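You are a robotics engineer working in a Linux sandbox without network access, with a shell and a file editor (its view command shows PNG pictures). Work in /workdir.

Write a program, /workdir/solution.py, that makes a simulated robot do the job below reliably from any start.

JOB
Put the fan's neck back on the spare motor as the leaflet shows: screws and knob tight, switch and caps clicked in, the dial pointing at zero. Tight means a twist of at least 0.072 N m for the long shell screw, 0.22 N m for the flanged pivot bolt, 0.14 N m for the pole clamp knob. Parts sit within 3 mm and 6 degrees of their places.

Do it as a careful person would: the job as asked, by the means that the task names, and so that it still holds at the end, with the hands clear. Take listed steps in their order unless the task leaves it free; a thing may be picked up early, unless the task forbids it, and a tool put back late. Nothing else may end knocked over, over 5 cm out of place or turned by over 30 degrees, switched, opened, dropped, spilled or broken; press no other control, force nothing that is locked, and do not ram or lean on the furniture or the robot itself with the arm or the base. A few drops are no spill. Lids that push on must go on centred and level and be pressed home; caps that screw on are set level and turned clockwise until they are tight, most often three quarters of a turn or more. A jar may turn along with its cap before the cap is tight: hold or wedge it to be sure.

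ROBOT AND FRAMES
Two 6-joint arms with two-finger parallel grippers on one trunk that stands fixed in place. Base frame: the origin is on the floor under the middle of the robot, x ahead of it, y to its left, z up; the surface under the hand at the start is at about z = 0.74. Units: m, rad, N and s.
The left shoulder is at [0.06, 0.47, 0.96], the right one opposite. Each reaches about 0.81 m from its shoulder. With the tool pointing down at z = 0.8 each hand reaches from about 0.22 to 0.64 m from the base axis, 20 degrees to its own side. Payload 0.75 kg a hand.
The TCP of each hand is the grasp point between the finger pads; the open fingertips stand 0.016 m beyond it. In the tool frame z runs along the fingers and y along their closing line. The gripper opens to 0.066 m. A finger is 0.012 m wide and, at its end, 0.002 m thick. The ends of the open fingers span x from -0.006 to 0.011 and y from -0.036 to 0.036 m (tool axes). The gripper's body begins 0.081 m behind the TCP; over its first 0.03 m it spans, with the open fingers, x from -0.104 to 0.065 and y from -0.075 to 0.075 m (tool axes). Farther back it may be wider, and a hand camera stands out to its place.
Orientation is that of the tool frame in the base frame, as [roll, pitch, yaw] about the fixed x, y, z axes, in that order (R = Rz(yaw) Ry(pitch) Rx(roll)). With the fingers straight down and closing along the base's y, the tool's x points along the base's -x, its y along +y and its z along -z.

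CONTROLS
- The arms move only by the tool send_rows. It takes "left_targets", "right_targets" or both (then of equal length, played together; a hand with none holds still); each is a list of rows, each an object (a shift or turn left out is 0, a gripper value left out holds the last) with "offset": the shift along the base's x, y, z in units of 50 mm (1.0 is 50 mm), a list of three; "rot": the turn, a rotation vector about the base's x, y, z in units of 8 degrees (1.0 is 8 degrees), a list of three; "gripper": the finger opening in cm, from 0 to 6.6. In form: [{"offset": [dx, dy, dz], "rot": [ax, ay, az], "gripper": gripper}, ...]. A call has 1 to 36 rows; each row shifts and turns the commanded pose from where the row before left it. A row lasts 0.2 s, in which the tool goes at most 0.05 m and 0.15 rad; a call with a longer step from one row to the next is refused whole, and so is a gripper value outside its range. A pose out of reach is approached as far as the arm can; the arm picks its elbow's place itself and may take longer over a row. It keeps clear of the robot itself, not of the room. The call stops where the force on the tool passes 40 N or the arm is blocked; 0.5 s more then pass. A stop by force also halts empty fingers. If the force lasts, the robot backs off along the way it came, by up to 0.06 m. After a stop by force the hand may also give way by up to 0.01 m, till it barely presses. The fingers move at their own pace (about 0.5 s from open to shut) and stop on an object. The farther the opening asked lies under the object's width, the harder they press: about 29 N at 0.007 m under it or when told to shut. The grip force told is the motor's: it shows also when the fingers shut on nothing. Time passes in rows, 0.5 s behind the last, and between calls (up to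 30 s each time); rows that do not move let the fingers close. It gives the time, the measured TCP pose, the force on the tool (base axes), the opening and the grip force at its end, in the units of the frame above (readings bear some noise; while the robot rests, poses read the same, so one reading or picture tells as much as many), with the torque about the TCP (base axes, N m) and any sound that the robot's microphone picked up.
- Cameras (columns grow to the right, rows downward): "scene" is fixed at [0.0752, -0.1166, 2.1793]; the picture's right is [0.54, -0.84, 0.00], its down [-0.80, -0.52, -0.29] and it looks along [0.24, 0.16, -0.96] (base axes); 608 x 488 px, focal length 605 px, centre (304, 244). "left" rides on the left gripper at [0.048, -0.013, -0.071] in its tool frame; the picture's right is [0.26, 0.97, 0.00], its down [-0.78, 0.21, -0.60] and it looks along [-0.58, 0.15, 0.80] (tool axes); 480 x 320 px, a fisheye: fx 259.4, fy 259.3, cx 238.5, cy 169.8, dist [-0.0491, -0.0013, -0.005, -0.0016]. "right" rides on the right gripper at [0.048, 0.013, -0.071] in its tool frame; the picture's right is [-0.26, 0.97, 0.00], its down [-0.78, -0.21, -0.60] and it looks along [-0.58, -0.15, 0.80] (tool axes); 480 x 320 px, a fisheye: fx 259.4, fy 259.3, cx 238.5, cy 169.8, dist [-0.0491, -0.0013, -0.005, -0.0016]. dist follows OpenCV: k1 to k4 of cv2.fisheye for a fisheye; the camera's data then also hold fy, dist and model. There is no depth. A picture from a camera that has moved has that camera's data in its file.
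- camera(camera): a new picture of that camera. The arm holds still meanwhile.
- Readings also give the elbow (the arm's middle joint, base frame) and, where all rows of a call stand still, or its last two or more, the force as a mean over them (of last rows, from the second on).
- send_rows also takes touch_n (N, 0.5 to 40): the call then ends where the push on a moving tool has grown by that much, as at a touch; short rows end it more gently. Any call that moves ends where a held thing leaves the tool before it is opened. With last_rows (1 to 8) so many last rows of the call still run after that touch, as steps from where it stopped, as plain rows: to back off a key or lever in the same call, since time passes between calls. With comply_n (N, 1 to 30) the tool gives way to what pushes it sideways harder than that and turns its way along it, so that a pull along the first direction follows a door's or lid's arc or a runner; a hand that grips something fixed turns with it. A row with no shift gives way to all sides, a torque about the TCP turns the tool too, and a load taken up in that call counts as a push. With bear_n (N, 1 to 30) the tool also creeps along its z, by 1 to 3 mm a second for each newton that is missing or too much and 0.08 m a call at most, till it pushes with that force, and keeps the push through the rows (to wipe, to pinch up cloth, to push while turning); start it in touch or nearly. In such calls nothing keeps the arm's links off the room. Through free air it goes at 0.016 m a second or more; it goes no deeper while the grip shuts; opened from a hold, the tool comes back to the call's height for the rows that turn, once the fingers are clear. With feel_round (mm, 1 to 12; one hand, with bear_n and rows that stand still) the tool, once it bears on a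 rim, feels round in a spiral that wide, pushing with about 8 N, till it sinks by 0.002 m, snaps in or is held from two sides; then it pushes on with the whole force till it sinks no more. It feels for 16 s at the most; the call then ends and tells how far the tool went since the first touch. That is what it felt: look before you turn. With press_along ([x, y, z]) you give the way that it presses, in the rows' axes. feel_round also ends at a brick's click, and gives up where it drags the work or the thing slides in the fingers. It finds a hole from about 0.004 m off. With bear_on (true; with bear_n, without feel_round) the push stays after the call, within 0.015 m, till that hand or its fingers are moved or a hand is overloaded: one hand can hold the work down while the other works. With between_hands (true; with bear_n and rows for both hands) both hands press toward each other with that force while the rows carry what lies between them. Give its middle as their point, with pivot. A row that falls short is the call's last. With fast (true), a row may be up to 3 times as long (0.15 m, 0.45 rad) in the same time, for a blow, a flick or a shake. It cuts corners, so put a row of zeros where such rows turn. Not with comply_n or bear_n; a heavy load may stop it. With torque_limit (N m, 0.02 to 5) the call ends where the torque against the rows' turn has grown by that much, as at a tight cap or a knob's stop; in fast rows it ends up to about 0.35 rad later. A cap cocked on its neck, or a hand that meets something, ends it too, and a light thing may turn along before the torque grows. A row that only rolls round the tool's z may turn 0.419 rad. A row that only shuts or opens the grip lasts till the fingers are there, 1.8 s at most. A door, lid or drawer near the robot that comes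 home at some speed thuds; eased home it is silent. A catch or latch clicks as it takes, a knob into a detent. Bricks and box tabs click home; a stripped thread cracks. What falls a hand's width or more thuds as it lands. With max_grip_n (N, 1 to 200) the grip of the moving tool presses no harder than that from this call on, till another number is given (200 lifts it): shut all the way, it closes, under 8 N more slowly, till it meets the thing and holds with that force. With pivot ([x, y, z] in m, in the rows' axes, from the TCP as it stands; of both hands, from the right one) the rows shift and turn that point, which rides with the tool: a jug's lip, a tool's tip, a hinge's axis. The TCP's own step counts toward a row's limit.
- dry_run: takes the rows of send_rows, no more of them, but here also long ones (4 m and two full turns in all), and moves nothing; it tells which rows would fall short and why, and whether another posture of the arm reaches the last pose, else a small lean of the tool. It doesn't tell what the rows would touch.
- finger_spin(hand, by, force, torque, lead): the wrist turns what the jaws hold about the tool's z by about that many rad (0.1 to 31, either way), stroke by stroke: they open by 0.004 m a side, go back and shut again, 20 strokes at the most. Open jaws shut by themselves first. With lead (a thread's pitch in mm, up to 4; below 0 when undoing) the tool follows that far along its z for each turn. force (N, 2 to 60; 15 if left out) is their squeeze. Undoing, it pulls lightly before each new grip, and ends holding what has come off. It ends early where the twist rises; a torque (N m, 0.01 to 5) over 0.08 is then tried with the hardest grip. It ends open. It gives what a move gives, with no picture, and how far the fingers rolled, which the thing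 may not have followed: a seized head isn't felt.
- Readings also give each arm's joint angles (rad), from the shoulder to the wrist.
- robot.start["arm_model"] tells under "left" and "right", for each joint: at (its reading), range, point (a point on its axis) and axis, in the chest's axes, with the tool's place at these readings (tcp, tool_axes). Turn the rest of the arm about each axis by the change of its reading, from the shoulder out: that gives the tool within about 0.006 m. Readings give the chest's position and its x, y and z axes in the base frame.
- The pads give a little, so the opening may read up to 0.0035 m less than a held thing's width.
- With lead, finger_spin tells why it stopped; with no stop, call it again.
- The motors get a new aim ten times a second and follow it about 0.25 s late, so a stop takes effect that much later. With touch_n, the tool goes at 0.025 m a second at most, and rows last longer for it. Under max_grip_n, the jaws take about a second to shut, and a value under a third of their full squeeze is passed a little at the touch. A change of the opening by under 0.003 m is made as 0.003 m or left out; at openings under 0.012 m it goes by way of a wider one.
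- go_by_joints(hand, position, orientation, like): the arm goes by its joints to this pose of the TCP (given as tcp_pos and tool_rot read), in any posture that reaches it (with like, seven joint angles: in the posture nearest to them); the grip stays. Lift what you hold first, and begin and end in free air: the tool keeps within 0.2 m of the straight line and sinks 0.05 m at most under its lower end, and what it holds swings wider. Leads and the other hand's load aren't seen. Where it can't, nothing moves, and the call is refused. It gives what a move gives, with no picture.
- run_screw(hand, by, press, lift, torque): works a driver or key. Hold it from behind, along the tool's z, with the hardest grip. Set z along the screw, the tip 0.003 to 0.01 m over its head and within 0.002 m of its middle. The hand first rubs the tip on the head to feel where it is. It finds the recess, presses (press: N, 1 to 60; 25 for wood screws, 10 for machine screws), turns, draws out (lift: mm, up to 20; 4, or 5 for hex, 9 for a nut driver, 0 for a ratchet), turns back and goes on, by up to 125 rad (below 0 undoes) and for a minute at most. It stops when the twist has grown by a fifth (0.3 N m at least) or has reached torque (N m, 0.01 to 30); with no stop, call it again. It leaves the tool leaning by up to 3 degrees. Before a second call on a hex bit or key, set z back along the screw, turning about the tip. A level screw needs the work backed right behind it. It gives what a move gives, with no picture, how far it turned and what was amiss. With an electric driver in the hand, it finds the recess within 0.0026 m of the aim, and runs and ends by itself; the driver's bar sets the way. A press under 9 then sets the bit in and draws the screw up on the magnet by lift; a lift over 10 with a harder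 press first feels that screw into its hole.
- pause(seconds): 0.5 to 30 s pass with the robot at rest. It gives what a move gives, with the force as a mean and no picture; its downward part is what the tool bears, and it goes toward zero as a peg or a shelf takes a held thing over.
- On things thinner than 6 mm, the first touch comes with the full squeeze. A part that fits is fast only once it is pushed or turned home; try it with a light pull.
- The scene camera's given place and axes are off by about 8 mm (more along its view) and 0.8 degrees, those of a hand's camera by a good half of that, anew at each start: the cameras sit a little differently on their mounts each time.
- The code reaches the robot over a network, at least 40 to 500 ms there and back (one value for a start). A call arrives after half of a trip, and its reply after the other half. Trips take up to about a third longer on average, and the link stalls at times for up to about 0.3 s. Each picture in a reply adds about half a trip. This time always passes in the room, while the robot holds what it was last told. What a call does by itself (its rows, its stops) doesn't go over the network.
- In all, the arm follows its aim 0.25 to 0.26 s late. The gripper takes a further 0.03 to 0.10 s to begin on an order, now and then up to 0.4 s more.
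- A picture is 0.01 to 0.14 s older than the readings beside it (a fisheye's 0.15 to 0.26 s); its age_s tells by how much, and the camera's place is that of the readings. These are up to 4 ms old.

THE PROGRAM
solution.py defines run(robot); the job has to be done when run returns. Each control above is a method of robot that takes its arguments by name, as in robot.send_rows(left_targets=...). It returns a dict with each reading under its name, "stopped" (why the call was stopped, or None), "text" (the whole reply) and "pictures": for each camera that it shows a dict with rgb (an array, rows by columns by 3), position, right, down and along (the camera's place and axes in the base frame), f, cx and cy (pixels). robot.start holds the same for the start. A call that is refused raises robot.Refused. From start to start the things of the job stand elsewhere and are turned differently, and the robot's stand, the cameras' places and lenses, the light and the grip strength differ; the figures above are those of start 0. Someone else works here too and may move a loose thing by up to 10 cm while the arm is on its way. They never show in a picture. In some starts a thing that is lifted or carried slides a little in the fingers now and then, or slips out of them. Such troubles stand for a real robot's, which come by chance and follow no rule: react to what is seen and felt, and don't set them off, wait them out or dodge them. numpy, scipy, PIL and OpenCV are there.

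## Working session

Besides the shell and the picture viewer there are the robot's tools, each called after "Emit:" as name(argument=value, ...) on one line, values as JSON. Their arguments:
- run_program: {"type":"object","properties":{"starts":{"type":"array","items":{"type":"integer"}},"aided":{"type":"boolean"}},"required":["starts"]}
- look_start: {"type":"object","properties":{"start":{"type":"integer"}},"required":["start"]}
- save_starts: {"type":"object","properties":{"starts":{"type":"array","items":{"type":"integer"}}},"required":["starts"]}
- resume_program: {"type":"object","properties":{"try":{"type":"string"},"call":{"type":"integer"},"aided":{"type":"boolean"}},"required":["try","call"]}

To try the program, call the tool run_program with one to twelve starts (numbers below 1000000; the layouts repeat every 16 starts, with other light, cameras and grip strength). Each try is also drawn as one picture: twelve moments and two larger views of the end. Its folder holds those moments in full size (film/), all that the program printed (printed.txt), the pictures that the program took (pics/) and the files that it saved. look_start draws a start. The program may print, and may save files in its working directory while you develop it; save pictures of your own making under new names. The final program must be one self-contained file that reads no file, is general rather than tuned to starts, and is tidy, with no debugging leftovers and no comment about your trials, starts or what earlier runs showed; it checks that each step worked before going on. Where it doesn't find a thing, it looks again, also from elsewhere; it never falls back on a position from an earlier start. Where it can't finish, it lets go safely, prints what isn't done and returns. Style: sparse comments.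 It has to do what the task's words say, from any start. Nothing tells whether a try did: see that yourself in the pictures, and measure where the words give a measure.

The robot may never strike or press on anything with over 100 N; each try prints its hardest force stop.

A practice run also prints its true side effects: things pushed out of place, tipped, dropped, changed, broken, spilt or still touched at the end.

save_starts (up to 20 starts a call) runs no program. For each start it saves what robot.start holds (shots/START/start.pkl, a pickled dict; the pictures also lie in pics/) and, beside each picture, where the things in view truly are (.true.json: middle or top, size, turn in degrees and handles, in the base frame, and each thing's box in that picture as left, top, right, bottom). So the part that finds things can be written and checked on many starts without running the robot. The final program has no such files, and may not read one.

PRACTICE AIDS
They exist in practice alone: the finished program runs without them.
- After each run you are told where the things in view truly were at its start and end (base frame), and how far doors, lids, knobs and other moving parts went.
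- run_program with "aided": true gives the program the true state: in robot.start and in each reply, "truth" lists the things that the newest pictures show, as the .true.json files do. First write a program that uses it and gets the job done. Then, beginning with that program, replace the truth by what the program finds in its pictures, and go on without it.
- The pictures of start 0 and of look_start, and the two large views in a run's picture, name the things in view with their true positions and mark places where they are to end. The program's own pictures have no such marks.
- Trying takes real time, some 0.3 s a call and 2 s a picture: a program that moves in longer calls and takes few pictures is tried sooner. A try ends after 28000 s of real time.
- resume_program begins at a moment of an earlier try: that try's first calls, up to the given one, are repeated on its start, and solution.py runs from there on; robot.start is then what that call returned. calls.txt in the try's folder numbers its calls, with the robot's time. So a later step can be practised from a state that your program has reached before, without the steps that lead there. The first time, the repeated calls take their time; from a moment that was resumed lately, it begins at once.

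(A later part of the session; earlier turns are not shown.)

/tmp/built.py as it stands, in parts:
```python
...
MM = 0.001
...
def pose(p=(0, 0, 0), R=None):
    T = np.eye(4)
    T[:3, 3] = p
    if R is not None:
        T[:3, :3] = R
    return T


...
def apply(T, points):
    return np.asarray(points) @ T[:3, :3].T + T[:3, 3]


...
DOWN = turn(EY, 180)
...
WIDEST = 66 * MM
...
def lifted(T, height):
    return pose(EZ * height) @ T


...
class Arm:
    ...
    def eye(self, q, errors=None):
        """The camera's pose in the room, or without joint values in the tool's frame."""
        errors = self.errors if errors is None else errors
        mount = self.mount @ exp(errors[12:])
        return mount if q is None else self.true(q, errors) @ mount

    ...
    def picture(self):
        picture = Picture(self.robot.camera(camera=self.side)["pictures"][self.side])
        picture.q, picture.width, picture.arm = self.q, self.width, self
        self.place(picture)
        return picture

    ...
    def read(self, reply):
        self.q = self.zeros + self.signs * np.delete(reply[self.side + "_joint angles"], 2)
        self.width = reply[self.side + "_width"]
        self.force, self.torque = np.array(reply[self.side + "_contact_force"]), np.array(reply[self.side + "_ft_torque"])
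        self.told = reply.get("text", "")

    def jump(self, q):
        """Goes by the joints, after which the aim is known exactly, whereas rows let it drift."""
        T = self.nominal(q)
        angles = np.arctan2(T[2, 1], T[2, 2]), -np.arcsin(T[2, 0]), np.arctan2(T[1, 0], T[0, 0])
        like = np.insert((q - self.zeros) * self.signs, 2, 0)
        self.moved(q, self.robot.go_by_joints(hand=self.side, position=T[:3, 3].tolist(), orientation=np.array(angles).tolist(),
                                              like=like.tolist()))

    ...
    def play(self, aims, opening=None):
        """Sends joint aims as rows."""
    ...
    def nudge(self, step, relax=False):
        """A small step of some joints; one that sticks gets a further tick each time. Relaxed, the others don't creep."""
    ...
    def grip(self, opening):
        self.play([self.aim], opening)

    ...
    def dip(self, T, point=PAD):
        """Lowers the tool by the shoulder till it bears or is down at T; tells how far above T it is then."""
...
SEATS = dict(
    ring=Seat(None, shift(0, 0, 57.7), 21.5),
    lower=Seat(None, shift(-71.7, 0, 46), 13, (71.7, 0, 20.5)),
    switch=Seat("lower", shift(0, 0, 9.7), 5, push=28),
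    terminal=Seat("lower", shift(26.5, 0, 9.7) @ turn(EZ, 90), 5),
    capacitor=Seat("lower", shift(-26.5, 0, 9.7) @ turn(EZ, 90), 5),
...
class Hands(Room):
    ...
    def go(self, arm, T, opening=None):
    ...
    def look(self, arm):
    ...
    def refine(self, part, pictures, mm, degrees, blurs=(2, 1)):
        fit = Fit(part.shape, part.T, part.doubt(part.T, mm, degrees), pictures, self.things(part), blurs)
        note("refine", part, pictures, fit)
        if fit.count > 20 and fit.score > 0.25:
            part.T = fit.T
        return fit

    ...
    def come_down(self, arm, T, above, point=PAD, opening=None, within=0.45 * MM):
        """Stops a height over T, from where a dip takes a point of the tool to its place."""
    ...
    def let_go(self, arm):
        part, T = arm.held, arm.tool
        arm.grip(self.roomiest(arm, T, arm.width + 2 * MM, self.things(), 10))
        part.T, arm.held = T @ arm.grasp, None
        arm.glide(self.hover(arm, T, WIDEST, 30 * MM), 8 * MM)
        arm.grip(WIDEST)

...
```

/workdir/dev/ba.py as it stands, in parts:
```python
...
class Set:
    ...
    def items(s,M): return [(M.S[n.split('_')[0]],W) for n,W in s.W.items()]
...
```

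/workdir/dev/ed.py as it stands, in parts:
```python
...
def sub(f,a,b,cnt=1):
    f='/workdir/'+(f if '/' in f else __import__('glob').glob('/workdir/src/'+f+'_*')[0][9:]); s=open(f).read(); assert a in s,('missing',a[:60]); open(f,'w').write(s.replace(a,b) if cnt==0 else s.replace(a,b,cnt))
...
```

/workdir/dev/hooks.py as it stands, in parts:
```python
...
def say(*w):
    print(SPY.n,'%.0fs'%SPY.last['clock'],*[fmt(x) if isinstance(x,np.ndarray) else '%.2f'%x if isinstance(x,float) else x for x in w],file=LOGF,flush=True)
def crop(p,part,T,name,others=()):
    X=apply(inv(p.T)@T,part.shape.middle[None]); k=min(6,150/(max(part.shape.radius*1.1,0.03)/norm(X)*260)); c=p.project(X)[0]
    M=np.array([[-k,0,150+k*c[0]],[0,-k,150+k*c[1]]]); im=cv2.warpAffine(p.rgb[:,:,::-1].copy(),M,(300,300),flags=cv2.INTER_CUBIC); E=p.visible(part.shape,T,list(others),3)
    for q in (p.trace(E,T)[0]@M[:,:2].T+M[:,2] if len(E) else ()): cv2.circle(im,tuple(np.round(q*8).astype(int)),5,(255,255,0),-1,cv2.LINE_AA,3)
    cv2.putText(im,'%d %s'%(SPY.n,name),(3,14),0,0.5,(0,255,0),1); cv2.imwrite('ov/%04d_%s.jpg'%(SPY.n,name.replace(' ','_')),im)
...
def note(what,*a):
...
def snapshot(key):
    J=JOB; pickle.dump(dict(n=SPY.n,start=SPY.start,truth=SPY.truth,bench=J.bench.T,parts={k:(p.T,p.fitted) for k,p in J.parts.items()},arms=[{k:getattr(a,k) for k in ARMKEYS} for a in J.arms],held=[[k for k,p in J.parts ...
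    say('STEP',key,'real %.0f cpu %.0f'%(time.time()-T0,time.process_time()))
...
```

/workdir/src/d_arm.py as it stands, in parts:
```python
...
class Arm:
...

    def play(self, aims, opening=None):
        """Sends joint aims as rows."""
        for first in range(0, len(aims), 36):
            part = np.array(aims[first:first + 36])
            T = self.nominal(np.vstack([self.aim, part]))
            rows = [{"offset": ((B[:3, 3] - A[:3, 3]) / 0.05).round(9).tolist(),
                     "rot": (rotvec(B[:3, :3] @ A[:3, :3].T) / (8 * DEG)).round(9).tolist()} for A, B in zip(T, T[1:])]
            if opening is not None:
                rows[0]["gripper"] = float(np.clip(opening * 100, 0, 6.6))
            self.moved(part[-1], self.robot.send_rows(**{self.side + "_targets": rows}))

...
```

```bash
cd /workdir/dev; for f in mk.py hooks.py m_aided.py m_x.py aid.py ed.py lg.py ov.py lib.py t3.py; do echo "#### $f"; cat $f; done
```

```text
#### mk.py
# mk.py main.py "dict(...)"  -> development build ; mk.py final -> plain build
import sys,glob,re
src=re.sub(r'~(?=-?\d)','',''.join(open(f).read() for f in sorted(glob.glob('/workdir/src/[a-y]_*.py'))))
R=lambda f:open('/workdir/dev/'+f).read()
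open('/workdir/solution.py','w').write("import os\nos.environ['OPENBLAS_NUM_THREADS']='1'\n"+src+R('aid.py')+R('hooks.py')+'CFG=%s\n'%sys.argv[2]+R(sys.argv[1]))
#### hooks.py


import pickle,time,os,traceback,re
np.set_printoptions(linewidth=220,suppress=True,precision=1)
cv2.setNumThreads(1)
class Spy:
    def __init__(s,r,n=0): s.r=r; s.start=r.start; s.Refused=r.Refused; s.n=n; s.last=r.start; s.truth=r.start.get('truth'); s.f=open('calls.pkl','wb'); pickle.dump((n,'start',{},r.start),s.f)
    def merge(s,new):
        if new: s.truth=[t for t in s.truth or [] if t['name'] not in [u['name'] for u in new]]+list(new)
    def __getattr__(s,name):
        if name.startswith('__'): raise AttributeError(name)
        def call(**k):
            r=getattr(s.r,name)(**k); s.n+=1; s.merge(r.get('truth'))
            pickle.dump((s.n,name,k,{a:b for a,b in r.items() if a!='truth' or name=='camera'}),s.f)
            if 'clock' in r:
                s.last=r; t=[l for l in r['text'].split('\n') if l and not re.match(r'(head pan|left_|right_|chest|clock|truth|stops so|left joints allow|right joints allow)',l)]
                if t: say('TEXT',*t)
            return r
        return call
LOGF=None; SPY=None; JOB=None; T0=time.time()
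def fmt(v): return ','.join('%.1f'%x for x in np.ravel(v))
def say(*w):
    print(SPY.n,'%.0fs'%SPY.last['clock'],*[fmt(x) if isinstance(x,np.ndarray) else '%.2f'%x if isinstance(x,float) else x for x in w],file=LOGF,flush=True)
def crop(p,part,T,name,others=()):
    X=apply(inv(p.T)@T,part.shape.middle[None]); k=min(6,150/(max(part.shape.radius*1.1,0.03)/norm(X)*260)); c=p.project(X)[0]
    M=np.array([[-k,0,150+k*c[0]],[0,-k,150+k*c[1]]]); im=cv2.warpAffine(p.rgb[:,:,::-1].copy(),M,(300,300),flags=cv2.INTER_CUBIC); E=p.visible(part.shape,T,list(others),3)
    for q in (p.trace(E,T)[0]@M[:,:2].T+M[:,2] if len(E) else ()): cv2.circle(im,tuple(np.round(q*8).astype(int)),5,(255,255,0),-1,cv2.LINE_AA,3)
    cv2.putText(im,'%d %s'%(SPY.n,name),(3,14),0,0.5,(0,255,0),1); cv2.imwrite('ov/%04d_%s.jpg'%(SPY.n,name.replace(' ','_')),im)
def true_of(part):
    if not SPY.truth: return None
    key=[k for k,p in JOB.parts.items() if p is part][0]; c=[t for t in SPY.truth if NAMES.get(t['name'],'screw' if 'shell screw' in t['name'] else '')==key.rstrip('12')]
    return c
def off_truth(part,T):
    c=true_of(part)
    if not c: return ''
    m=apply(true_bench(SPY.truth)@inv(JOB.bench.T)@T,part.shape.middle); t=min(c,key=lambda t:norm(m-t['centre']))
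    return 'est-true %s tilt %.0f/%s yaw %.0f/%s'%(fmt((m-t['centre'])*1000),angle(T[:3,2],EZ),t['tilt'],heading(T[:3,0]),t['yaw'])
def note(what,*a):
    if what in('refine','grasp'):
        part,pics,fit=a[:3]; T=a[3] if len(a)>3 else part.T; m=part.shape.middle
        say(what,part.name,'n',fit.count,'score',fit.score,'moved',(apply(fit.T,m)-apply(T,m))*1000,rotvec(fit.T[:3,:3]@T[:3,:3].T)/DEG,off_truth(part,fit.T))
        crop(pics[-1],part,fit.T,what+' '+part.name,JOB.things(part))
    elif what in('settled','gripped','sink','press','inserted'):
        arm,T,pt=a; d=apply(arm.tool,pt)-apply(T,pt); j=arm.jacobian(arm.q,pt)[:3,1]
        if what=='settled': d[:2]-=j[:2]/j[2]*d[2]
        if what in('sink','press'): return print('   %s %s Fz%.0f;'%(what[0],fmt(d*1000) if what=='sink' else '%.1f'%((arm.tool[2,3]-TABLE)*1000),arm.force[2]),end='',file=LOGF)
        say(what,d*1000,'rot',rotvec(arm.tool[:3,:3]@T[:3,:3].T)/DEG,'F',arm.force,'w %.1f z %.1f'%(arm.width*1000,(arm.tool[2,3]-TABLE)*1000))
    elif what=='picture':
        arm=a[0]
        if CFG.get('extra') and arm.held is not None:
            p=arm.picture(); crop(p,arm.held,arm.tool@arm.grasp,'at '+arm.held.name,JOB.things()); say('held',off_truth(arm.held,arm.tool@arm.grasp))
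    else: say(what,*a)
ARMKEYS=('errors','doubt','sightings','aim','way','lag','grasp')
def snapshot(key):
    J=JOB; pickle.dump(dict(n=SPY.n,start=SPY.start,truth=SPY.truth,bench=J.bench.T,parts={k:(p.T,p.fitted) for k,p in J.parts.items()},arms=[{k:getattr(a,k) for k in ARMKEYS} for a in J.arms],held=[[k for k,p in J.parts.items() if p is a.held] for a in J.arms]),open('state_%s.pkl'%key,'wb'))
    say('STEP',key,'real %.0f cpu %.0f'%(time.time()-T0,time.process_time()))
def begin(robot):
    global LOGF,SPY,JOB
    os.makedirs('ov',exist_ok=True); LOGF=open('log.txt','w'); SPY=Spy(robot)
    if CFG.get('state'):
        S=pickle.load(open('/workdir/runs/%s/state_%s.pkl'%CFG['state'],'rb')); SPY.start=S['start']; SPY.n=S['n']; SPY.truth=S.get('truth'); SPY.merge(robot.start.get('truth'))
    JOB=Job(SPY)
    if CFG.get('state'):
        JOB.bench.T=S['bench']
        for k,v in S['parts'].items(): JOB.parts[k].T,JOB.parts[k].fitted=v
        for a,d in zip(JOB.arms,S['arms']): a.__dict__.update(d); a.read(robot.start)
        for a,h in zip(JOB.arms,S['held']): a.held=JOB.parts[h[0]] if h else None
    return JOB
def run(robot):
    job=begin(robot)
    try: main(job)
    except Exception: say(traceback.format_exc()); print(traceback.format_exc()[-200:])
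    snapshot('end'); SPY.f.close()
#### m_aided.py
def main(job):
    if not CFG.get('state'):
        fill(job,SPY.truth); job.survey(); fill(job,SPY.truth)
        for p in job.pictures: p.arm.place(p)
        for t in SPY.truth:
            k=NAMES.get(t['name'])
            if k and (t['tilt']%180 or k=='knob'):
                part=job.parts[k]; fits=[Fit(part.shape,T,part.doubt(T,1,(1,1,5)),job.pictures,job.things(part),()) for T in [true_pose(t,part,y) for y in range(0,360 if t['tilt']%180 else 45,10)]]
                f=max(fits,key=lambda f:f.score); part.T=f.T; say('yaw',k,f.score)
    for key in CFG['steps']:
        snapshot(key)
        for i in range(3):
            try: job.fit_part(key); break
            except Trouble as e:
                say('TROUBLE',e)
                if 'where it was' not in str(e): raise
                part=job.parts[key]; t=true_of(part)[0]; p=job.arms[0].picture(),job.arms[1].picture()
                part.T=max((Fit(part.shape,T,part.doubt(T,1,(1,1,5)),p,job.things(part),()) for T in [true_pose(t,part,t['yaw']+y) for y in range(0,360 if t['tilt']%180 else 1,10)]),key=lambda f:f.score).T
    if CFG.get('then'): snapshot('then'); exec(CFG['then'],globals(),dict(job=job))
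#### m_x.py
def tr(name):
    return [(t['centre'],t['yaw'],t['tilt'],{k:v for k,v in t.items() if k not in('centre','yaw','tilt','name','size','foot_top_z')}) for t in SPY.truth if name in t['name']]
def main(job):
    a=job.arms[0]; s=job.parts['screw1']; job.let_go(a); u=job.parts['upper']
    s.T=lifted(u.T@SEATS['screw1'].T,5*MM); pad=np.array([0,0,13.3*MM])
    T=pose(apply(s.T,[0,0,.042]))@DOWN@pose(-pad)
    job.go(a,lifted(T,30*MM),WIDEST); p=job.look(a); job.refine(u,[p],.5,.3); s.T=lifted(u.T@SEATS['screw1'].T,5*MM); job.refine(s,[p],(.3,.3,3),.3); say(tr('screw'))
    T=pose(apply(s.T,[0,0,.042]))@DOWN@pose(-pad)
    job.come_down(a,T,4*MM,pad,20*MM); a.dip(T,pad); snapshot('spin')
    for i in range(6):
        a.read(SPY.finger_spin(hand='left',by=6.3,force=25,torque=0.09,lead=1.0)); note('gripped',a,T,pad)
        p=a.picture(); crop(p,s,s.T,'spin'); say(tr('shell screw'),tr('upper'))
#### aid.py


NAMES={'toothed tilt ring':'ring','red fibre washer':'washer','grey pivot cap':'cap','black capacitor':'capacitor','orange terminal block':'terminal','black pole sleeve':'sleeve','rotary speed switch':'switch','pointer dial':'dial','lower neck shell':'lower','upper neck shell':'upper','rubber cord bush':'bush','flanged pivot bolt':'bolt','pole clamp knob':'knob'}
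def true_bench(truth):
    c=[t for t in truth if 'driver' in t['name']][0]['centre']; return pose([0.51+round((c[0]-0.519)*20)/20,0.13+round((c[1]+0.225)*20)/20,TABLE])
def true_pose(t,part,yaw=None):
    k=NAMES.get(t['name'],'screw'); R=turn(EZ,t['yaw'] if yaw is None else yaw)@turn(EY,t['tilt'])
    if k in('lower','upper'): R=R@turn(EZ,90)
    if k=='sleeve': R=turn(EZ,t['yaw']+90)@turn(EY,90)
    return pose(t['centre'])@R@pose(-part.shape.middle)
def fill(room,truth,B=None):
    B0=true_bench(truth); room.bench.T=B=B0 if B is None else B
    for t in truth:
        if t['name'] in NAMES: p=room.parts[NAMES[t['name']]]; p.T=B@inv(B0)@true_pose(t,p)
    room.parts['screw1'].T=B@shift(45,-172,4); room.parts['screw2'].T=B@shift(45,-200,4)
#### ed.py
import re
def sub(f,a,b,cnt=1):
    f='/workdir/'+(f if '/' in f else __import__('glob').glob('/workdir/src/'+f+'_*')[0][9:]); s=open(f).read(); assert a in s,('missing',a[:60]); open(f,'w').write(s.replace(a,b) if cnt==0 else s.replace(a,b,cnt))
def put(f,name,text):
    """Replaces the def/class of that name (at the indentation of text)."""
    f='/workdir/'+(f if '/' in f else __import__('glob').glob('/workdir/src/'+f+'_*')[0][9:]); s=open(f).read()
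    m=re.search(r'^( *)(def|class) %s\b.*\n(?:(?:\1 .*)?\n)*'%name,s,re.M); assert m,name
    old=m.group(0); tail=old[len(old.rstrip('\n')):]
    open(f,'w').write(s[:m.start()]+(text.strip('\n')+tail if text.strip() else '')+s[m.end():])
#### lg.py
# lg.py run from to [exclude-regex]
import sys,re,glob
t=open(glob.glob('/workdir/runs/'+sys.argv[1])[0]+'/log.txt').read(); t=re.sub(r'\d+ \d+s TEXT head pan, tilt: \[[^\]]*\]\n','',t); t=re.sub(r'head pan, tilt: \[[^\]]*\]','',t)
def num(a,end):
    if a.isdigit(): return int(a)
    m=re.search(r'(\d+) \d+s STEP '+a,t); return int(m.group(1)) if m else 99999
a,b=num(sys.argv[2],0),num(sys.argv[3],1); n=0; out=[]
for l in t.split('\n'):
    m=re.search(r'(\d+) \d+s ',l); n=int(m.group(1)) if m else n
    if a<=n<=b and not(len(sys.argv)>4 and re.search(sys.argv[4],l)):
        s=re.findall(r'   [sp] [^;]*;',l); l=re.sub(r'   [sp] [^;]*;','',l); l=re.sub(r' \d+s ',' ',l,count=1)
        out.append((('[%d]'%len(s)+''.join(x[2:] for x in s[-3:])+' ') if s and 'inserted' in l else '')+l[:170])
print('\n'.join(out[:70]))
#### ov.py
# ov.py run [from to] [filter]
import sys,glob,cv2
from tl import *
d=glob.glob('/workdir/runs/'+sys.argv[1]+('' if 'start' in sys.argv[1] else '*'))[0]; a,b=map(int,sys.argv[2:4]) if len(sys.argv)>3 else (0,99999)
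import re
F=[f for f in sorted(glob.glob(d+'/ov/*.jpg')) if a<=int(f.split('/')[-1][:4])<=b and (len(sys.argv)<5 or re.search(sys.argv[4],f))][:25]
show(grid([cv2.imread(f) for f in F],min(5,len(F))))
#### lib.py
import glob,re,sys,time,pickle,json,os
sys.path.insert(0,'/workdir/dev')
def source(): return re.sub(r'~(?=-?\d)','',''.join(open(f).read() for f in sorted(glob.glob('/workdir/src/[a-y]_*.py'))))
open('/tmp/built.py','w').write(source()); exec(compile(source(),'/tmp/built.py','exec'))
def note(*a): pass
from tl import ld,tagged,grid,lab,show
np.set_printoptions(linewidth=220,suppress=True,precision=2)
class Stub:
    class Refused(Exception): pass
    def __init__(s,start): s.start=start; s.next=None
    def camera(s,camera): return {'pictures':{camera:s.next}}
def replay(arm,d):
    arm.robot.next=d; arm.width=d['read'][arm.side+'_width']; return arm.picture()
def overlay(p,items,k=2,crop=None,size=None,others=()):
    uv=[p.trace(p.visible(sh,T,[it for j,it in enumerate(items) if j!=i]+list(others),1.5 if k>4 else 3),T)[0] for i,(sh,T) in enumerate(items)]
    uv=np.vstack(uv) if uv else np.zeros((0,2))
    H,W=p.rgb.shape[:2]; c=np.array([(W-1)/2,(H-1)/2]) if crop is None else np.array(crop); size=size or (int(W*k),int(H*k))
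    M=np.array([[-k,0,size[0]/2+k*c[0]],[0,-k,size[1]/2+k*c[1]]],float)
    im=cv2.warpAffine(p.rgb[:,:,::-1].copy(),M,size,flags=cv2.INTER_CUBIC)
    for q in uv@M[:,:2].T+M[:,2]: cv2.circle(im,tuple(np.round(q*8).astype(int)),6,(255,255,0),-1,cv2.LINE_AA,3)
    return im
exec(open('/workdir/dev/aid.py').read())
def shot(s):
    d=pickle.load(open(f'/workdir/shots/{s}/start.pkl','rb')); T={}
    for k in ('scene','left','right'):
        for t in json.load(open(f'/workdir/shots/{s}/pics/000_{k}.true.json'))['things']: T[t['name']]=t
    return d,list(T.values())
def calls(run):
    f=open(glob.glob('/workdir/runs/'+run)[0]+'/calls.pkl','rb'); L=[]
    try:
        while True: L.append(pickle.load(f))
    except (EOFError,pickle.UnpicklingError): return L
def world(run,key='end'):
    """Job with the calibration of a snapshot, and all pictures of the run by call number."""
    d=glob.glob('/workdir/runs/'+run)[0]; S=pickle.load(open(f'{d}/state_{key}.pkl','rb')); job=Job(Stub(S['start'])); job.bench.T=S['bench']
    for k,v in S['parts'].items(): job.parts[k].T,job.parts[k].fitted=v
    for a,x in zip(job.arms,S['arms']): a.__dict__.update(x)
    P={}
    for n,name,k,r in calls(run):
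        if name=='camera' and k['camera']!='scene':
            a=job.arms[k['camera']=='right']; a.read(last); a.robot.next=r['pictures'][a.side]; P[n]=a.picture(); P[n].truth=r.get('truth')
        elif 'clock' in r: last=r
    return job,P
def zoom(p,X,k,size=(700,700),items=(),others=()): return overlay(p,list(items),k,p.project(apply(inv(p.T),np.array(X))),size,others)
#### t3.py
from lib import *
for s in map(int,sys.argv[1:]):
    d,truth=shot(s); room=Room(Stub(d)); fill(room,truth); out=[]; t0=time.time()
    for k,seat in SEATS.items():
        p=room.parts[k]; S=(room.parts[seat.base] if seat.base else room.bench).T@seat.T; txt=k[:4]+':'
        try:
            for i in range(4):
                if p.T is None: break
                seats=lifted(S,seat.drop+seat.thread)@p.turns
                arm,g,st,via=room.route(p,seats); c,P=room.grip_costs(arm,p,seats if via is None else via,0.004)
                tl=lambda T:round(angle((T@p.grips[g])[:3,2],-EZ)); txt+='%s%d/%d'%(arm.side[0].upper(),tl(st),tl(P[g])); p.T=P[g]
                if via is None: break
        except Trouble: txt+='!!!'
        p.T=S; out.append(txt)
    print(s,*out,'%.1fs'%(time.time()-t0))
```

```bash
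cd /workdir/dev; export OMP_NUM_THREADS=1 OPENBLAS_NUM_THREADS=1; ls ../runs/012*; ls ../runs/012*/ov; python ov.py 012_start17; cut -c1-400 ../runs/012_start17/log.txt
```

```text
calls.pkl
calls.txt
film
film.png
log.txt
ov
pics
printed.txt
solution.py
state_end.pkl
state_spin.pkl
0488_refine_left_shell_screw.jpg
0488_refine_upper_shell.jpg
0503_spin.jpg
0505_spin.jpg
0507_spin.jpg
0509_spin.jpg
0511_spin.jpg
0513_spin.jpg
488 631s refine upper shell n 393 score 0.50 moved -0.5,0.5,1.1 0.3,-0.1,-0.5 est-true 0.2,-0.7,0.8 tilt 0/0 yaw 0/-91.0
488 631s refine left shell screw n 71 score 0.38 moved 0.1,-0.3,2.2 0.1,0.0,0.0 est-true -0.7,-0.2,2.9 tilt 0/0 yaw 0/-18.0
488 631s [([0.519, -0.225, 0.848], 83.0, 86, {'handles': [[0.519, -0.229, 0.904]]}), ([0.439, 0.166, 0.832], -18.0, 0, {}), ([0.555, -0.07, 0.766], -90.0, 0, {})]
499 643s settled -0.3,-0.2,3.0 rot 0.0,-0.6,0.4 F 5.8,-4.3,-0.7 w 20.0 z 131.3
   s 0.9,-0.7,2.4 Fz4;   s -0.2,0.2,-0.0 Fz1;501 645s STEP spin real 466 cpu 1
502 707s TEXT fingers rolled: 4.573 strokes: 4
502 707s gripped 0.4,3.3,-3.3 rot 0.0,-3.2,171.2 F 1.1,-0.3,0.7 w 65.6 z 125.0
503 707s [([0.438, 0.163, 0.833], 81.0, 1, {})] [([0.409, 0.127, 0.835], -89.0, 1, {})]
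504 789s TEXT fingers rolled: 3.386 strokes: 4 stopped: the grip shut on nothing
504 789s gripped 7.9,-0.4,-6.4 rot 2.0,3.1,-172.1 F 5.1,-3.9,2.1 w 0.0 z 121.9
505 789s [([0.555, -0.07, 0.766], -90.0, 0, {})] [([0.409, 0.129, 0.834], -89.0, 0, {})]
506 792s TEXT fingers rolled: 0.0 strokes: 0 stopped: the jaws are shut, and hold nothing
506 792s gripped 8.1,-0.5,-5.4 rot 2.1,3.0,-172.1 F 3.7,-2.4,1.1 w 0.0 z 122.9
507 792s [([0.555, -0.07, 0.766], -90.0, 0, {})] [([0.409, 0.129, 0.834], -89.0, 0, {})]
508 794s TEXT fingers rolled: 0.0 strokes: 0 stopped: the jaws are shut, and hold nothing
508 794s gripped 7.7,-0.2,-5.9 rot 2.1,3.0,-172.1 F 2.8,-3.2,1.3 w 0.0 z 122.3
509 794s [([0.555, -0.07, 0.766], -90.0, 0, {})] [([0.409, 0.129, 0.834], -89.0, 0, {})]
510 797s TEXT fingers rolled: 0.0 strokes: 0 stopped: the jaws are shut, and hold nothing
510 797s gripped 7.7,-0.2,-5.9 rot 2.1,3.0,-172.1 F 2.5,-2.0,1.8 w 0.0 z 122.3
511 797s [([0.555, -0.07, 0.766], -90.0, 0, {})] [([0.409, 0.129, 0.834], -89.0, 0, {})]
512 800s TEXT fingers rolled: 0.0 strokes: 0 stopped: the jaws are shut, and hold nothing
512 800s gripped 7.6,-0.4,-5.9 rot 2.0,3.0,-172.1 F 2.5,-2.6,1.2 w 0.0 z 122.3
513 800s [([0.555, -0.07, 0.766], -90.0, 0, {})] [([0.409, 0.129, 0.834], -89.0, 0, {})]
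513 800s STEP end real 611 cpu 2
```

View /workdir/v/a.png

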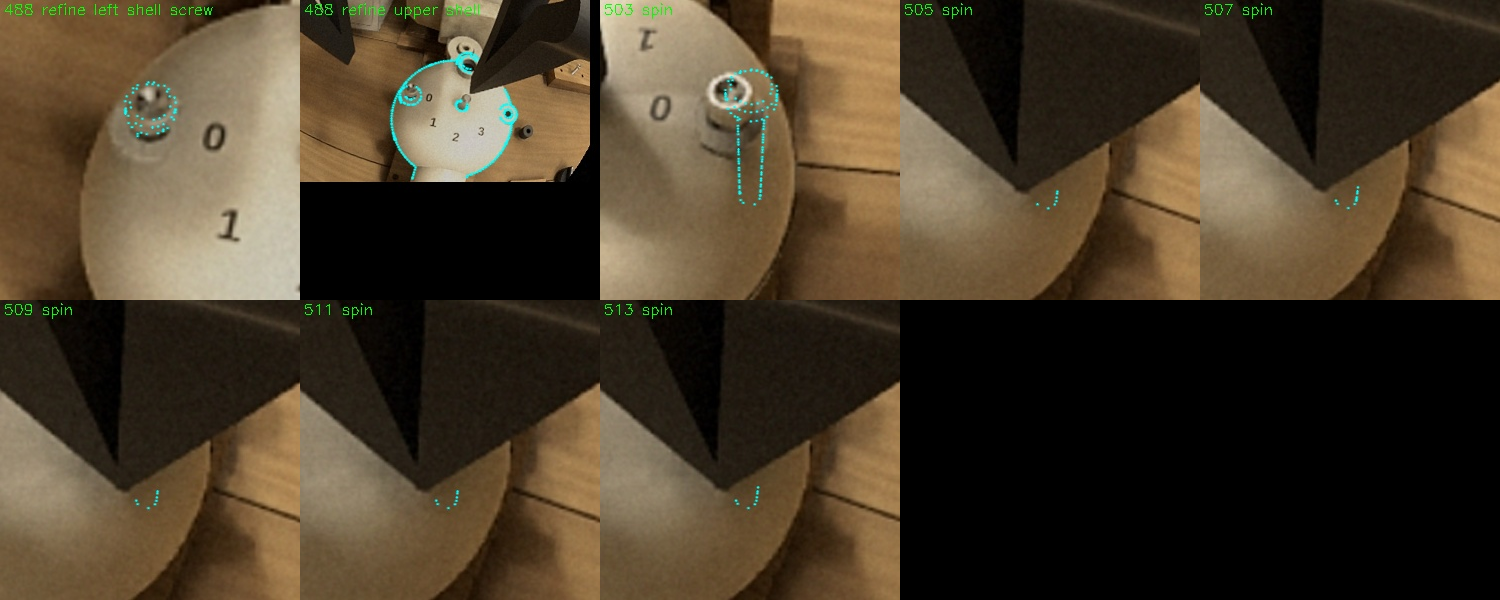

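```bash
cd /workdir/dev; export OMP_NUM_THREADS=1 OPENBLAS_NUM_THREADS=1
python - <<'E'
from ed import *
sub('d','def play(self, aims, opening=None):','def play(self, aims, opening=None, **limits):')
sub('d','self.robot.send_rows(**{self.side + "_targets": rows}))','self.robot.send_rows(**{self.side + "_targets": rows}, **limits))')
E
cat > m_x.py <<'E'
def tr(name):
    return [(t['centre'],t['yaw'],t['tilt'],{k:v for k,v in t.items() if k not in('centre','yaw','tilt','name','size','foot_top_z')}) for t in SPY.truth if name in t['name'] and t['centre'][1]>0]
def main(job):
    a=job.arms[0]; s=job.parts['screw1']; job.let_go(a); u=job.parts['upper']
    s.T=lifted(u.T@SEATS['screw1'].T,4.5*MM); pad=np.array([0,0,15.4*MM])
    T=pose(apply(u.T,[0,.0348,.0305]))@DOWN@pose(-pad)
    job.go(a,lifted(T,30*MM),WIDEST); p=job.look(a); job.refine(u,[p],(.5,.5,.1),.2); say(tr('screw'),a.limits)
    T=pose(apply(u.T,[0,.0348,.0305]))@DOWN@pose(-pad)
    job.come_down(a,T,4*MM,pad,20*MM); a.dip(T,pad); a.nudge(np.zeros(6),True); snapshot('spin'); home=a.aim.copy()
    for i in range(9):
        a.jump(np.r_[home[:5],-2.6]); note('gripped',a,T,pad)
        p=a.picture(); crop(p,s,s.T,'spin'); say(tr('shell screw'),tr('upper'))
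        a.grip(0); out=[]
        for j in range(3):
            try: a.play([a.aim+np.eye(6)[5]*0.29*k for k in range(1,7)],torque_limit=0.1)
            except Trouble: out.append('stop')
            out.append('q5 %.3f/%.3f Tz %.3f Fz %.1f w %.1f;'%(a.q[5],a.aim[5],a.torque[2],a.force[2],a.width*1000))
            if 'stop' in out: break
        say(*out); note('gripped',a,T,pad); a.grip(0.018)
E
python mk.py m_x.py "dict(extra=1,state=('011_start17','end'))"
```

```text
(no output)
```

Emit:
resume_program(try="011_start17", call=483, aided=true)

```text
start 17: the program ran to its end; ended at 762 s after 79 calls; force stops 0; side effects: none; picture: runs/013_start17/film.png
truly, at the start (base frame, m): toothed tilt ring middle [0.448, -0.105, 0.744], turned -165.0 degrees; lower neck shell middle [0.401, 0.296, 0.757], turned -85.0 degrees; black capacitor middle [0.558, 0.041, 0.755], turned 132.0 degrees; orange terminal block middle [0.471, 0.212, 0.752], turned 23.0 degrees; black pole sleeve middle [0.307, 0.102, 0.756], turned -17.0 degrees; upper neck shell middle [0.347, 0.461, 0.758], turned 145.0 degrees; red fibre washer middle [0.292, -0.098, 0.742], turned -89.0 degrees; rotary speed switch middle [0.479, -0.04, 0.771], turned -48.0 degrees; long shell screw middle [0.555, -0.07, 0.766], turned -90.0 degrees; flanged pivot bolt middle [0.35, -0.188, 0.747], turned -29.0 degrees; grey pivot cap middle [0.451, -0.181, 0.747], turned 92.0 degrees; pointer dial middle [0.366, -0.121, 0.751], turned -176.0 degrees; rubber cord bush middle [0.457, 0.025, 0.749], turned -122.0 degrees; pole clamp knob middle [0.592, -0.212, 0.753], turned -6.0 degrees; yellow cross screwdriver middle [0.519, -0.225, 0.848], turned 83.0 degrees; leaflet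 middle [0.663, 0.468, 0.873], turned -89.0 degrees
truly, at the end (base frame, m): toothed tilt ring middle [0.51, 0.13, 0.802], turned -86.0 degrees; lower neck shell middle [0.429, 0.131, 0.803], turned -90.0 degrees; upper neck shell middle [0.409, 0.131, 0.834], turned -90.0 degrees; red fibre washer middle [0.292, -0.098, 0.742], turned -89.0 degrees; rotary speed switch middle [0.438, 0.131, 0.827], turned 0.0 degrees; long shell screw middle [0.438, 0.166, 0.827], turned -14.0 degrees; flanged pivot bolt middle [0.35, -0.188, 0.747], turned -29.0 degrees; grey pivot cap middle [0.451, -0.181, 0.747], turned 92.0 degrees; pointer dial middle [0.389, -0.066, 0.751], turned -178.0 degrees; rubber cord bush middle [0.457, 0.025, 0.749], turned -122.0 degrees; pole clamp knob middle [0.592, -0.212, 0.753], turned -6.0 degrees; new propeller middle [0.368, -0.616, 0.757], turned -40.0 degrees; yellow cross screwdriver middle [0.519, -0.225, 0.848], turned 83.0 degrees; leaflet middle [0.663, 0.468, 0.873], turned -89.0 degrees; black guard pin middle [0.392, -0.81, 0.876], turned -90.0 degrees
```

```bash
cd /workdir/dev; export OMP_NUM_THREADS=1 OPENBLAS_NUM_THREADS=1; python ov.py 013_start17; cut -c1-300 ../runs/013_start17/log.txt
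```

```text
488 631s refine upper shell n 400 score 0.42 moved -0.7,0.9,0.1 0.2,-0.2,-0.1 est-true 0.0,-0.2,-0.2 tilt 0/0 yaw 1/-91.0
488 631s [([0.439, 0.166, 0.832], -18.0, 0, {})] -3.0,-3.1,-0.1,-3.0,-1.8,-3.0,3.0,-0.2,2.9,3.0,2.1,3.0
493 637s settled -0.4,-0.1,4.6 rot -0.4,-0.7,0.2 F 3.9,-0.9,-1.6 w 20.0 z 126.0
   s 0.3,-0.5,3.6 Fz4;   s 1.1,-1.1,3.1 Fz4;   s -0.9,0.5,0.6 Fz2;   s -0.6,0.3,0.9 Fz3;   s -0.6,0.3,0.9 Fz5;   s -0.6,0.3,0.9 Fz8;   s -0.3,0.0,0.9 Fz8;   s -0.3,0.0,0.9 Fz8;502 646s STEP spin real 28 cpu 1
503 648s gripped -0.6,0.2,0.9 rot -0.2,-0.3,109.4 F 4.1,-4.7,-1.2 w 20.0 z 122.4
504 648s [([0.439, 0.166, 0.832], -18.0, 0, {})] [([0.409, 0.132, 0.834], -91.0, 0, {})]
508 656s q5 -0.868/-0.860 Tz 0.020 Fz -0.2 w 7.8; q5 0.873/0.880 Tz 0.000 Fz 0.1 w 7.8; q5 2.605/2.620 Tz 0.060 Fz 0.6 w 7.8;
508 656s gripped -0.2,-0.9,1.5 rot -0.8,-0.1,171.3 F 7.6,-6.2,0.6 w 7.8 z 123.0
510 662s gripped -0.3,-0.8,0.9 rot -0.4,-0.1,109.3 F 2.8,-3.0,-0.1 w 17.8 z 122.4
511 662s [([0.439, 0.167, 0.832], 45.0, 0, {})] [([0.409, 0.132, 0.834], -91.0, 0, {})]
515 670s q5 -0.867/-0.860 Tz -0.040 Fz -0.1 w 7.8; q5 0.870/0.880 Tz 0.040 Fz -0.3 w 7.8; q5 2.607/2.620 Tz 0.080 Fz -0.9 w 7.8;
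515 670s gripped -0.6,-0.6,1.4 rot -0.7,-0.2,171.2 F 2.8,-1.9,-0.9 w 7.8 z 122.9
517 676s gripped -0.8,0.8,0.6 rot -0.2,-0.4,109.4 F 5.2,-3.4,-1.4 w 17.8 z 122.1
518 676s [([0.438, 0.167, 0.831], 107.0, 0, {})] [([0.408, 0.132, 0.834], -90.0, 0, {})]
522 684s q5 -0.867/-0.860 Tz 0.060 Fz -0.1 w 8.0; q5 0.870/0.880 Tz 0.030 Fz -0.4 w 8.0; q5 2.610/2.620 Tz -0.010 Fz 0.2 w 8.0;
522 684s gripped -1.4,-1.7,1.1 rot -0.7,-0.0,170.9 F -0.4,-0.4,0.2 w 8.0 z 122.6
524 690s gripped 0.0,-0.3,2.1 rot -0.6,-0.3,109.2 F 4.6,-4.2,-0.4 w 17.8 z 123.6
525 690s [([0.439, 0.166, 0.83], 170.0, 0, {})] [([0.41, 0.132, 0.834], -91.0, 0, {})]
529 698s q5 -0.865/-0.860 Tz -0.020 Fz -0.4 w 7.8; q5 0.880/0.880 Tz -0.020 Fz -0.5 w 7.8; q5 2.610/2.620 Tz 0.050 Fz 0.2 w 7.8;
529 698s gripped -0.0,-2.0,2.9 rot -1.0,0.4,171.1 F 7.4,-5.2,0.2 w 7.8 z 124.4
531 705s gripped 0.3,-0.0,2.1 rot -0.6,-0.4,109.6 F -2.2,2.9,-1.7 w 17.8 z 123.6
532 705s [([0.439, 0.166, 0.83], -126.0, 0, {})] [([0.409, 0.132, 0.834], -91.0, 0, {})]
536 712s q5 -0.863/-0.860 Tz -0.010 Fz 0.4 w 7.8; q5 0.870/0.880 Tz 0.040 Fz -0.5 w 7.8; q5 2.619/2.620 Tz -0.030 Fz -0.4 w 7.8;
536 712s gripped -0.0,-2.0,2.9 rot -1.0,0.3,170.6 F 0.5,-0.1,-0.4 w 7.8 z 124.4
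538 718s gripped -0.0,-0.3,2.4 rot -0.5,-0.3,109.3 F -3.2,1.8,-1.5 w 17.8 z 123.9
539 718s [([0.439, 0.166, 0.829], -63.0, 0, {})] [([0.409, 0.131, 0.834], -91.0, 0, {})]
543 726s q5 -0.865/-0.860 Tz 0.000 Fz -0.3 w 7.4; q5 0.872/0.880 Tz 0.020 Fz -1.0 w 7.4; q5 2.614/2.620 Tz -0.050 Fz 0.4 w 7.4;
543 726s gripped -0.3,-1.3,2.4 rot -0.9,0.1,170.8 F 0.6,-1.0,0.4 w 7.4 z 123.9
545 732s gripped -0.0,-0.3,2.4 rot -0.5,-0.3,109.4 F -3.5,2.1,-1.3 w 18.4 z 123.9
546 732s [([0.438, 0.166, 0.828], -1.0, 0, {})] [([0.409, 0.131, 0.834], -91.0, 0, {})]
550 739s q5 -0.863/-0.860 Tz -0.040 Fz -0.2 w 7.2; q5 0.872/0.880 Tz 0.030 Fz 0.0 w 7.2; q5 2.619/2.620 Tz -0.010 Fz 0.1 w 7.4;
550 739s gripped 0.2,-1.0,2.9 rot -0.8,0.3,170.7 F 0.0,0.0,0.1 w 7.4 z 124.4
552 745s gripped 0.2,0.5,2.1 rot -0.5,-0.5,109.6 F -2.7,2.1,-0.8 w 18.4 z 123.6
553 745s [([0.439, 0.166, 0.828], 59.0, 0, {})] [([0.409, 0.132, 0.834], -91.0, 0, {})]
556 752s TEXT stopped in row 6 (left hand): the held thing left the tool; the commanded pose is now the measured one
556 752s q5 -0.870/-0.860 Tz 0.080 Fz 0.5 w 7.4; stop q5 0.872/0.872 Tz 0.040 Fz 0.5 w 0.0;
556 752s gripped 1.6,4.0,2.1 rot 0.6,-0.0,-89.0 F 0.6,0.4,0.5 w 0.0 z 123.6
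558 756s gripped -0.6,0.0,1.6 rot -0.4,-0.1,109.1 F -3.7,2.9,-1.8 w 18.0 z 123.0
559 756s [([0.438, 0.165, 0.827], -13.0, 0, {})] [([0.409, 0.129, 0.834], -90.0, 0, {})]
561 761s TEXT stopped in row 6 (left hand): the torque grew by the amount asked; the commanded pose is now the measured one
561 761s stop q5 -1.415/-1.415 Tz -0.040 Fz -0.5 w 7.6;
561 761s gripped 4.4,2.1,2.1 rot -0.6,-0.9,42.1 F -1.2,2.0,-0.5 w 7.6 z 123.6
562 762s STEP end real 180 cpu 1
```

View /workdir/v/a.png

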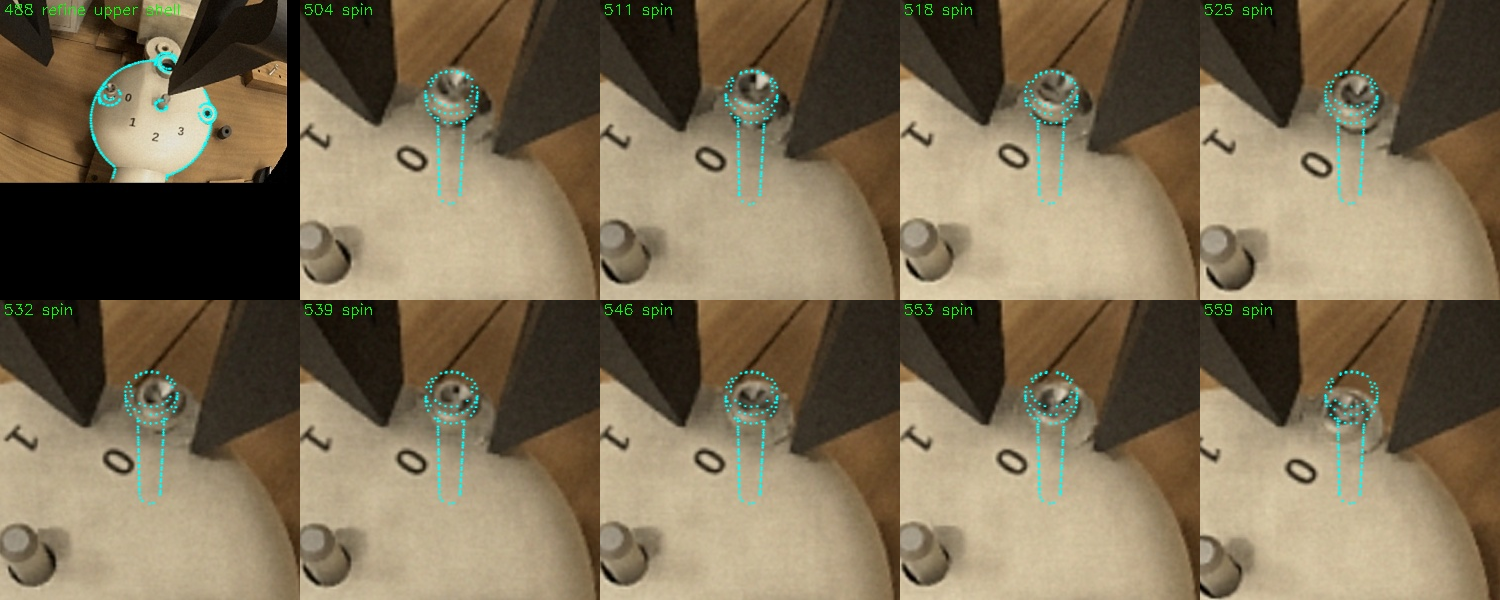

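```bash
cd /workdir/dev; export OMP_NUM_THREADS=1 OPENBLAS_NUM_THREADS=1
cat > m_x.py <<'E'
def tr(name):
    return [(t['centre'],t['yaw']) for t in SPY.truth if name in t['name'] and t['centre'][1]>0]
def main(job):
    a=job.arms[0]; s=job.parts['screw1']; u=job.parts['upper']; pad=np.array([0,0,15.4*MM]); SPY.n=552
    T=pose(apply(u.T,[0,.0348,.0295]))@DOWN@pose(-pad); a.aim[5]=-2.6
    a.grip(0.013); a.dip(T,pad); note('gripped',a,T,pad)
    a.grip(0); note('gripped',a,T,pad)
    for j in range(22):
        a.play([a.aim+np.eye(6)[5]*(0.1 if j<18 else -0.05)]*12); t=[a.torque[2]]
        if j==0: say(a.told[:900])
        for k in range(2): a.read(SPY.pause(seconds=3)); t.append(a.torque[2])
        say('q5 %.3f lag %.1f w %.1f Fz %.1f grip %.1f'%(a.q[5],(a.aim[5]-a.q[5])*1000,a.width*1000,a.force[2],SPY.last['left_finger_force']),np.array(t)*100,tr('shell screw'),(apply(a.tool,pad)-apply(T,pad))*1000)
    say(a.told[:900])
    p=a.picture(); crop(p,s,s.T,'spin'); say(tr('shell screw'),tr('upper'))
E
python mk.py m_x.py "dict(extra=1,state=('013_start17','spin'))"
```

```text
(no output)
```

Emit:
resume_program(try="013_start17", call=552, aided=true)

```text
start 17: the program ran to its end; ended at 990 s after 76 calls; force stops 0; side effects: neck long screw1 is still touched; picture: runs/014_start17/film.png
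truly, at the start (base frame, m): toothed tilt ring middle [0.448, -0.105, 0.744], turned -165.0 degrees; lower neck shell middle [0.401, 0.296, 0.757], turned -85.0 degrees; black capacitor middle [0.558, 0.041, 0.755], turned 132.0 degrees; orange terminal block middle [0.471, 0.212, 0.752], turned 23.0 degrees; black pole sleeve middle [0.307, 0.102, 0.756], turned -17.0 degrees; upper neck shell middle [0.347, 0.461, 0.758], turned 145.0 degrees; red fibre washer middle [0.292, -0.098, 0.742], turned -89.0 degrees; rotary speed switch middle [0.479, -0.04, 0.771], turned -48.0 degrees; long shell screw middle [0.555, -0.07, 0.766], turned -90.0 degrees; flanged pivot bolt middle [0.35, -0.188, 0.747], turned -29.0 degrees; grey pivot cap middle [0.451, -0.181, 0.747], turned 92.0 degrees; pointer dial middle [0.366, -0.121, 0.751], turned -176.0 degrees; rubber cord bush middle [0.457, 0.025, 0.749], turned -122.0 degrees; pole clamp knob middle [0.592, -0.212, 0.753], turned -6.0 degrees; yellow cross screwdriver middle [0.519, -0.225, 0.848], turned 83.0 degrees; leaflet middle [0.663, 0.468, 0.873], turned -89.0 degrees
truly, at the end (base frame, m): lower neck shell middle [0.429, 0.131, 0.803], turned -90.0 degrees; upper neck shell middle [0.409, 0.131, 0.834], turned -89.0 degrees; red fibre washer middle [0.292, -0.098, 0.742], turned -89.0 degrees; rotary speed switch middle [0.438, 0.131, 0.827], turned 0.0 degrees; long shell screw middle [0.438, 0.166, 0.827], turned -11.0 degrees; long shell screw middle [0.555, -0.07, 0.766], turned -90.0 degrees; flanged pivot bolt middle [0.35, -0.188, 0.747], turned -29.0 degrees; grey pivot cap middle [0.451, -0.181, 0.747], turned 92.0 degrees; pointer dial middle [0.389, -0.066, 0.751], turned -178.0 degrees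; rubber cord bush middle [0.457, 0.025, 0.749], turned -122.0 degrees; pole clamp knob middle [0.592, -0.212, 0.753], turned -6.0 degrees; new propeller middle [0.368, -0.616, 0.757], turned -40.0 degrees; yellow cross screwdriver middle [0.519, -0.225, 0.848], turned 83.0 degrees; leaflet middle [0.663, 0.468, 0.873], turned -89.0 degrees; black guard pin middle [0.392, -0.81, 0.876], turned -90.0 degrees
```

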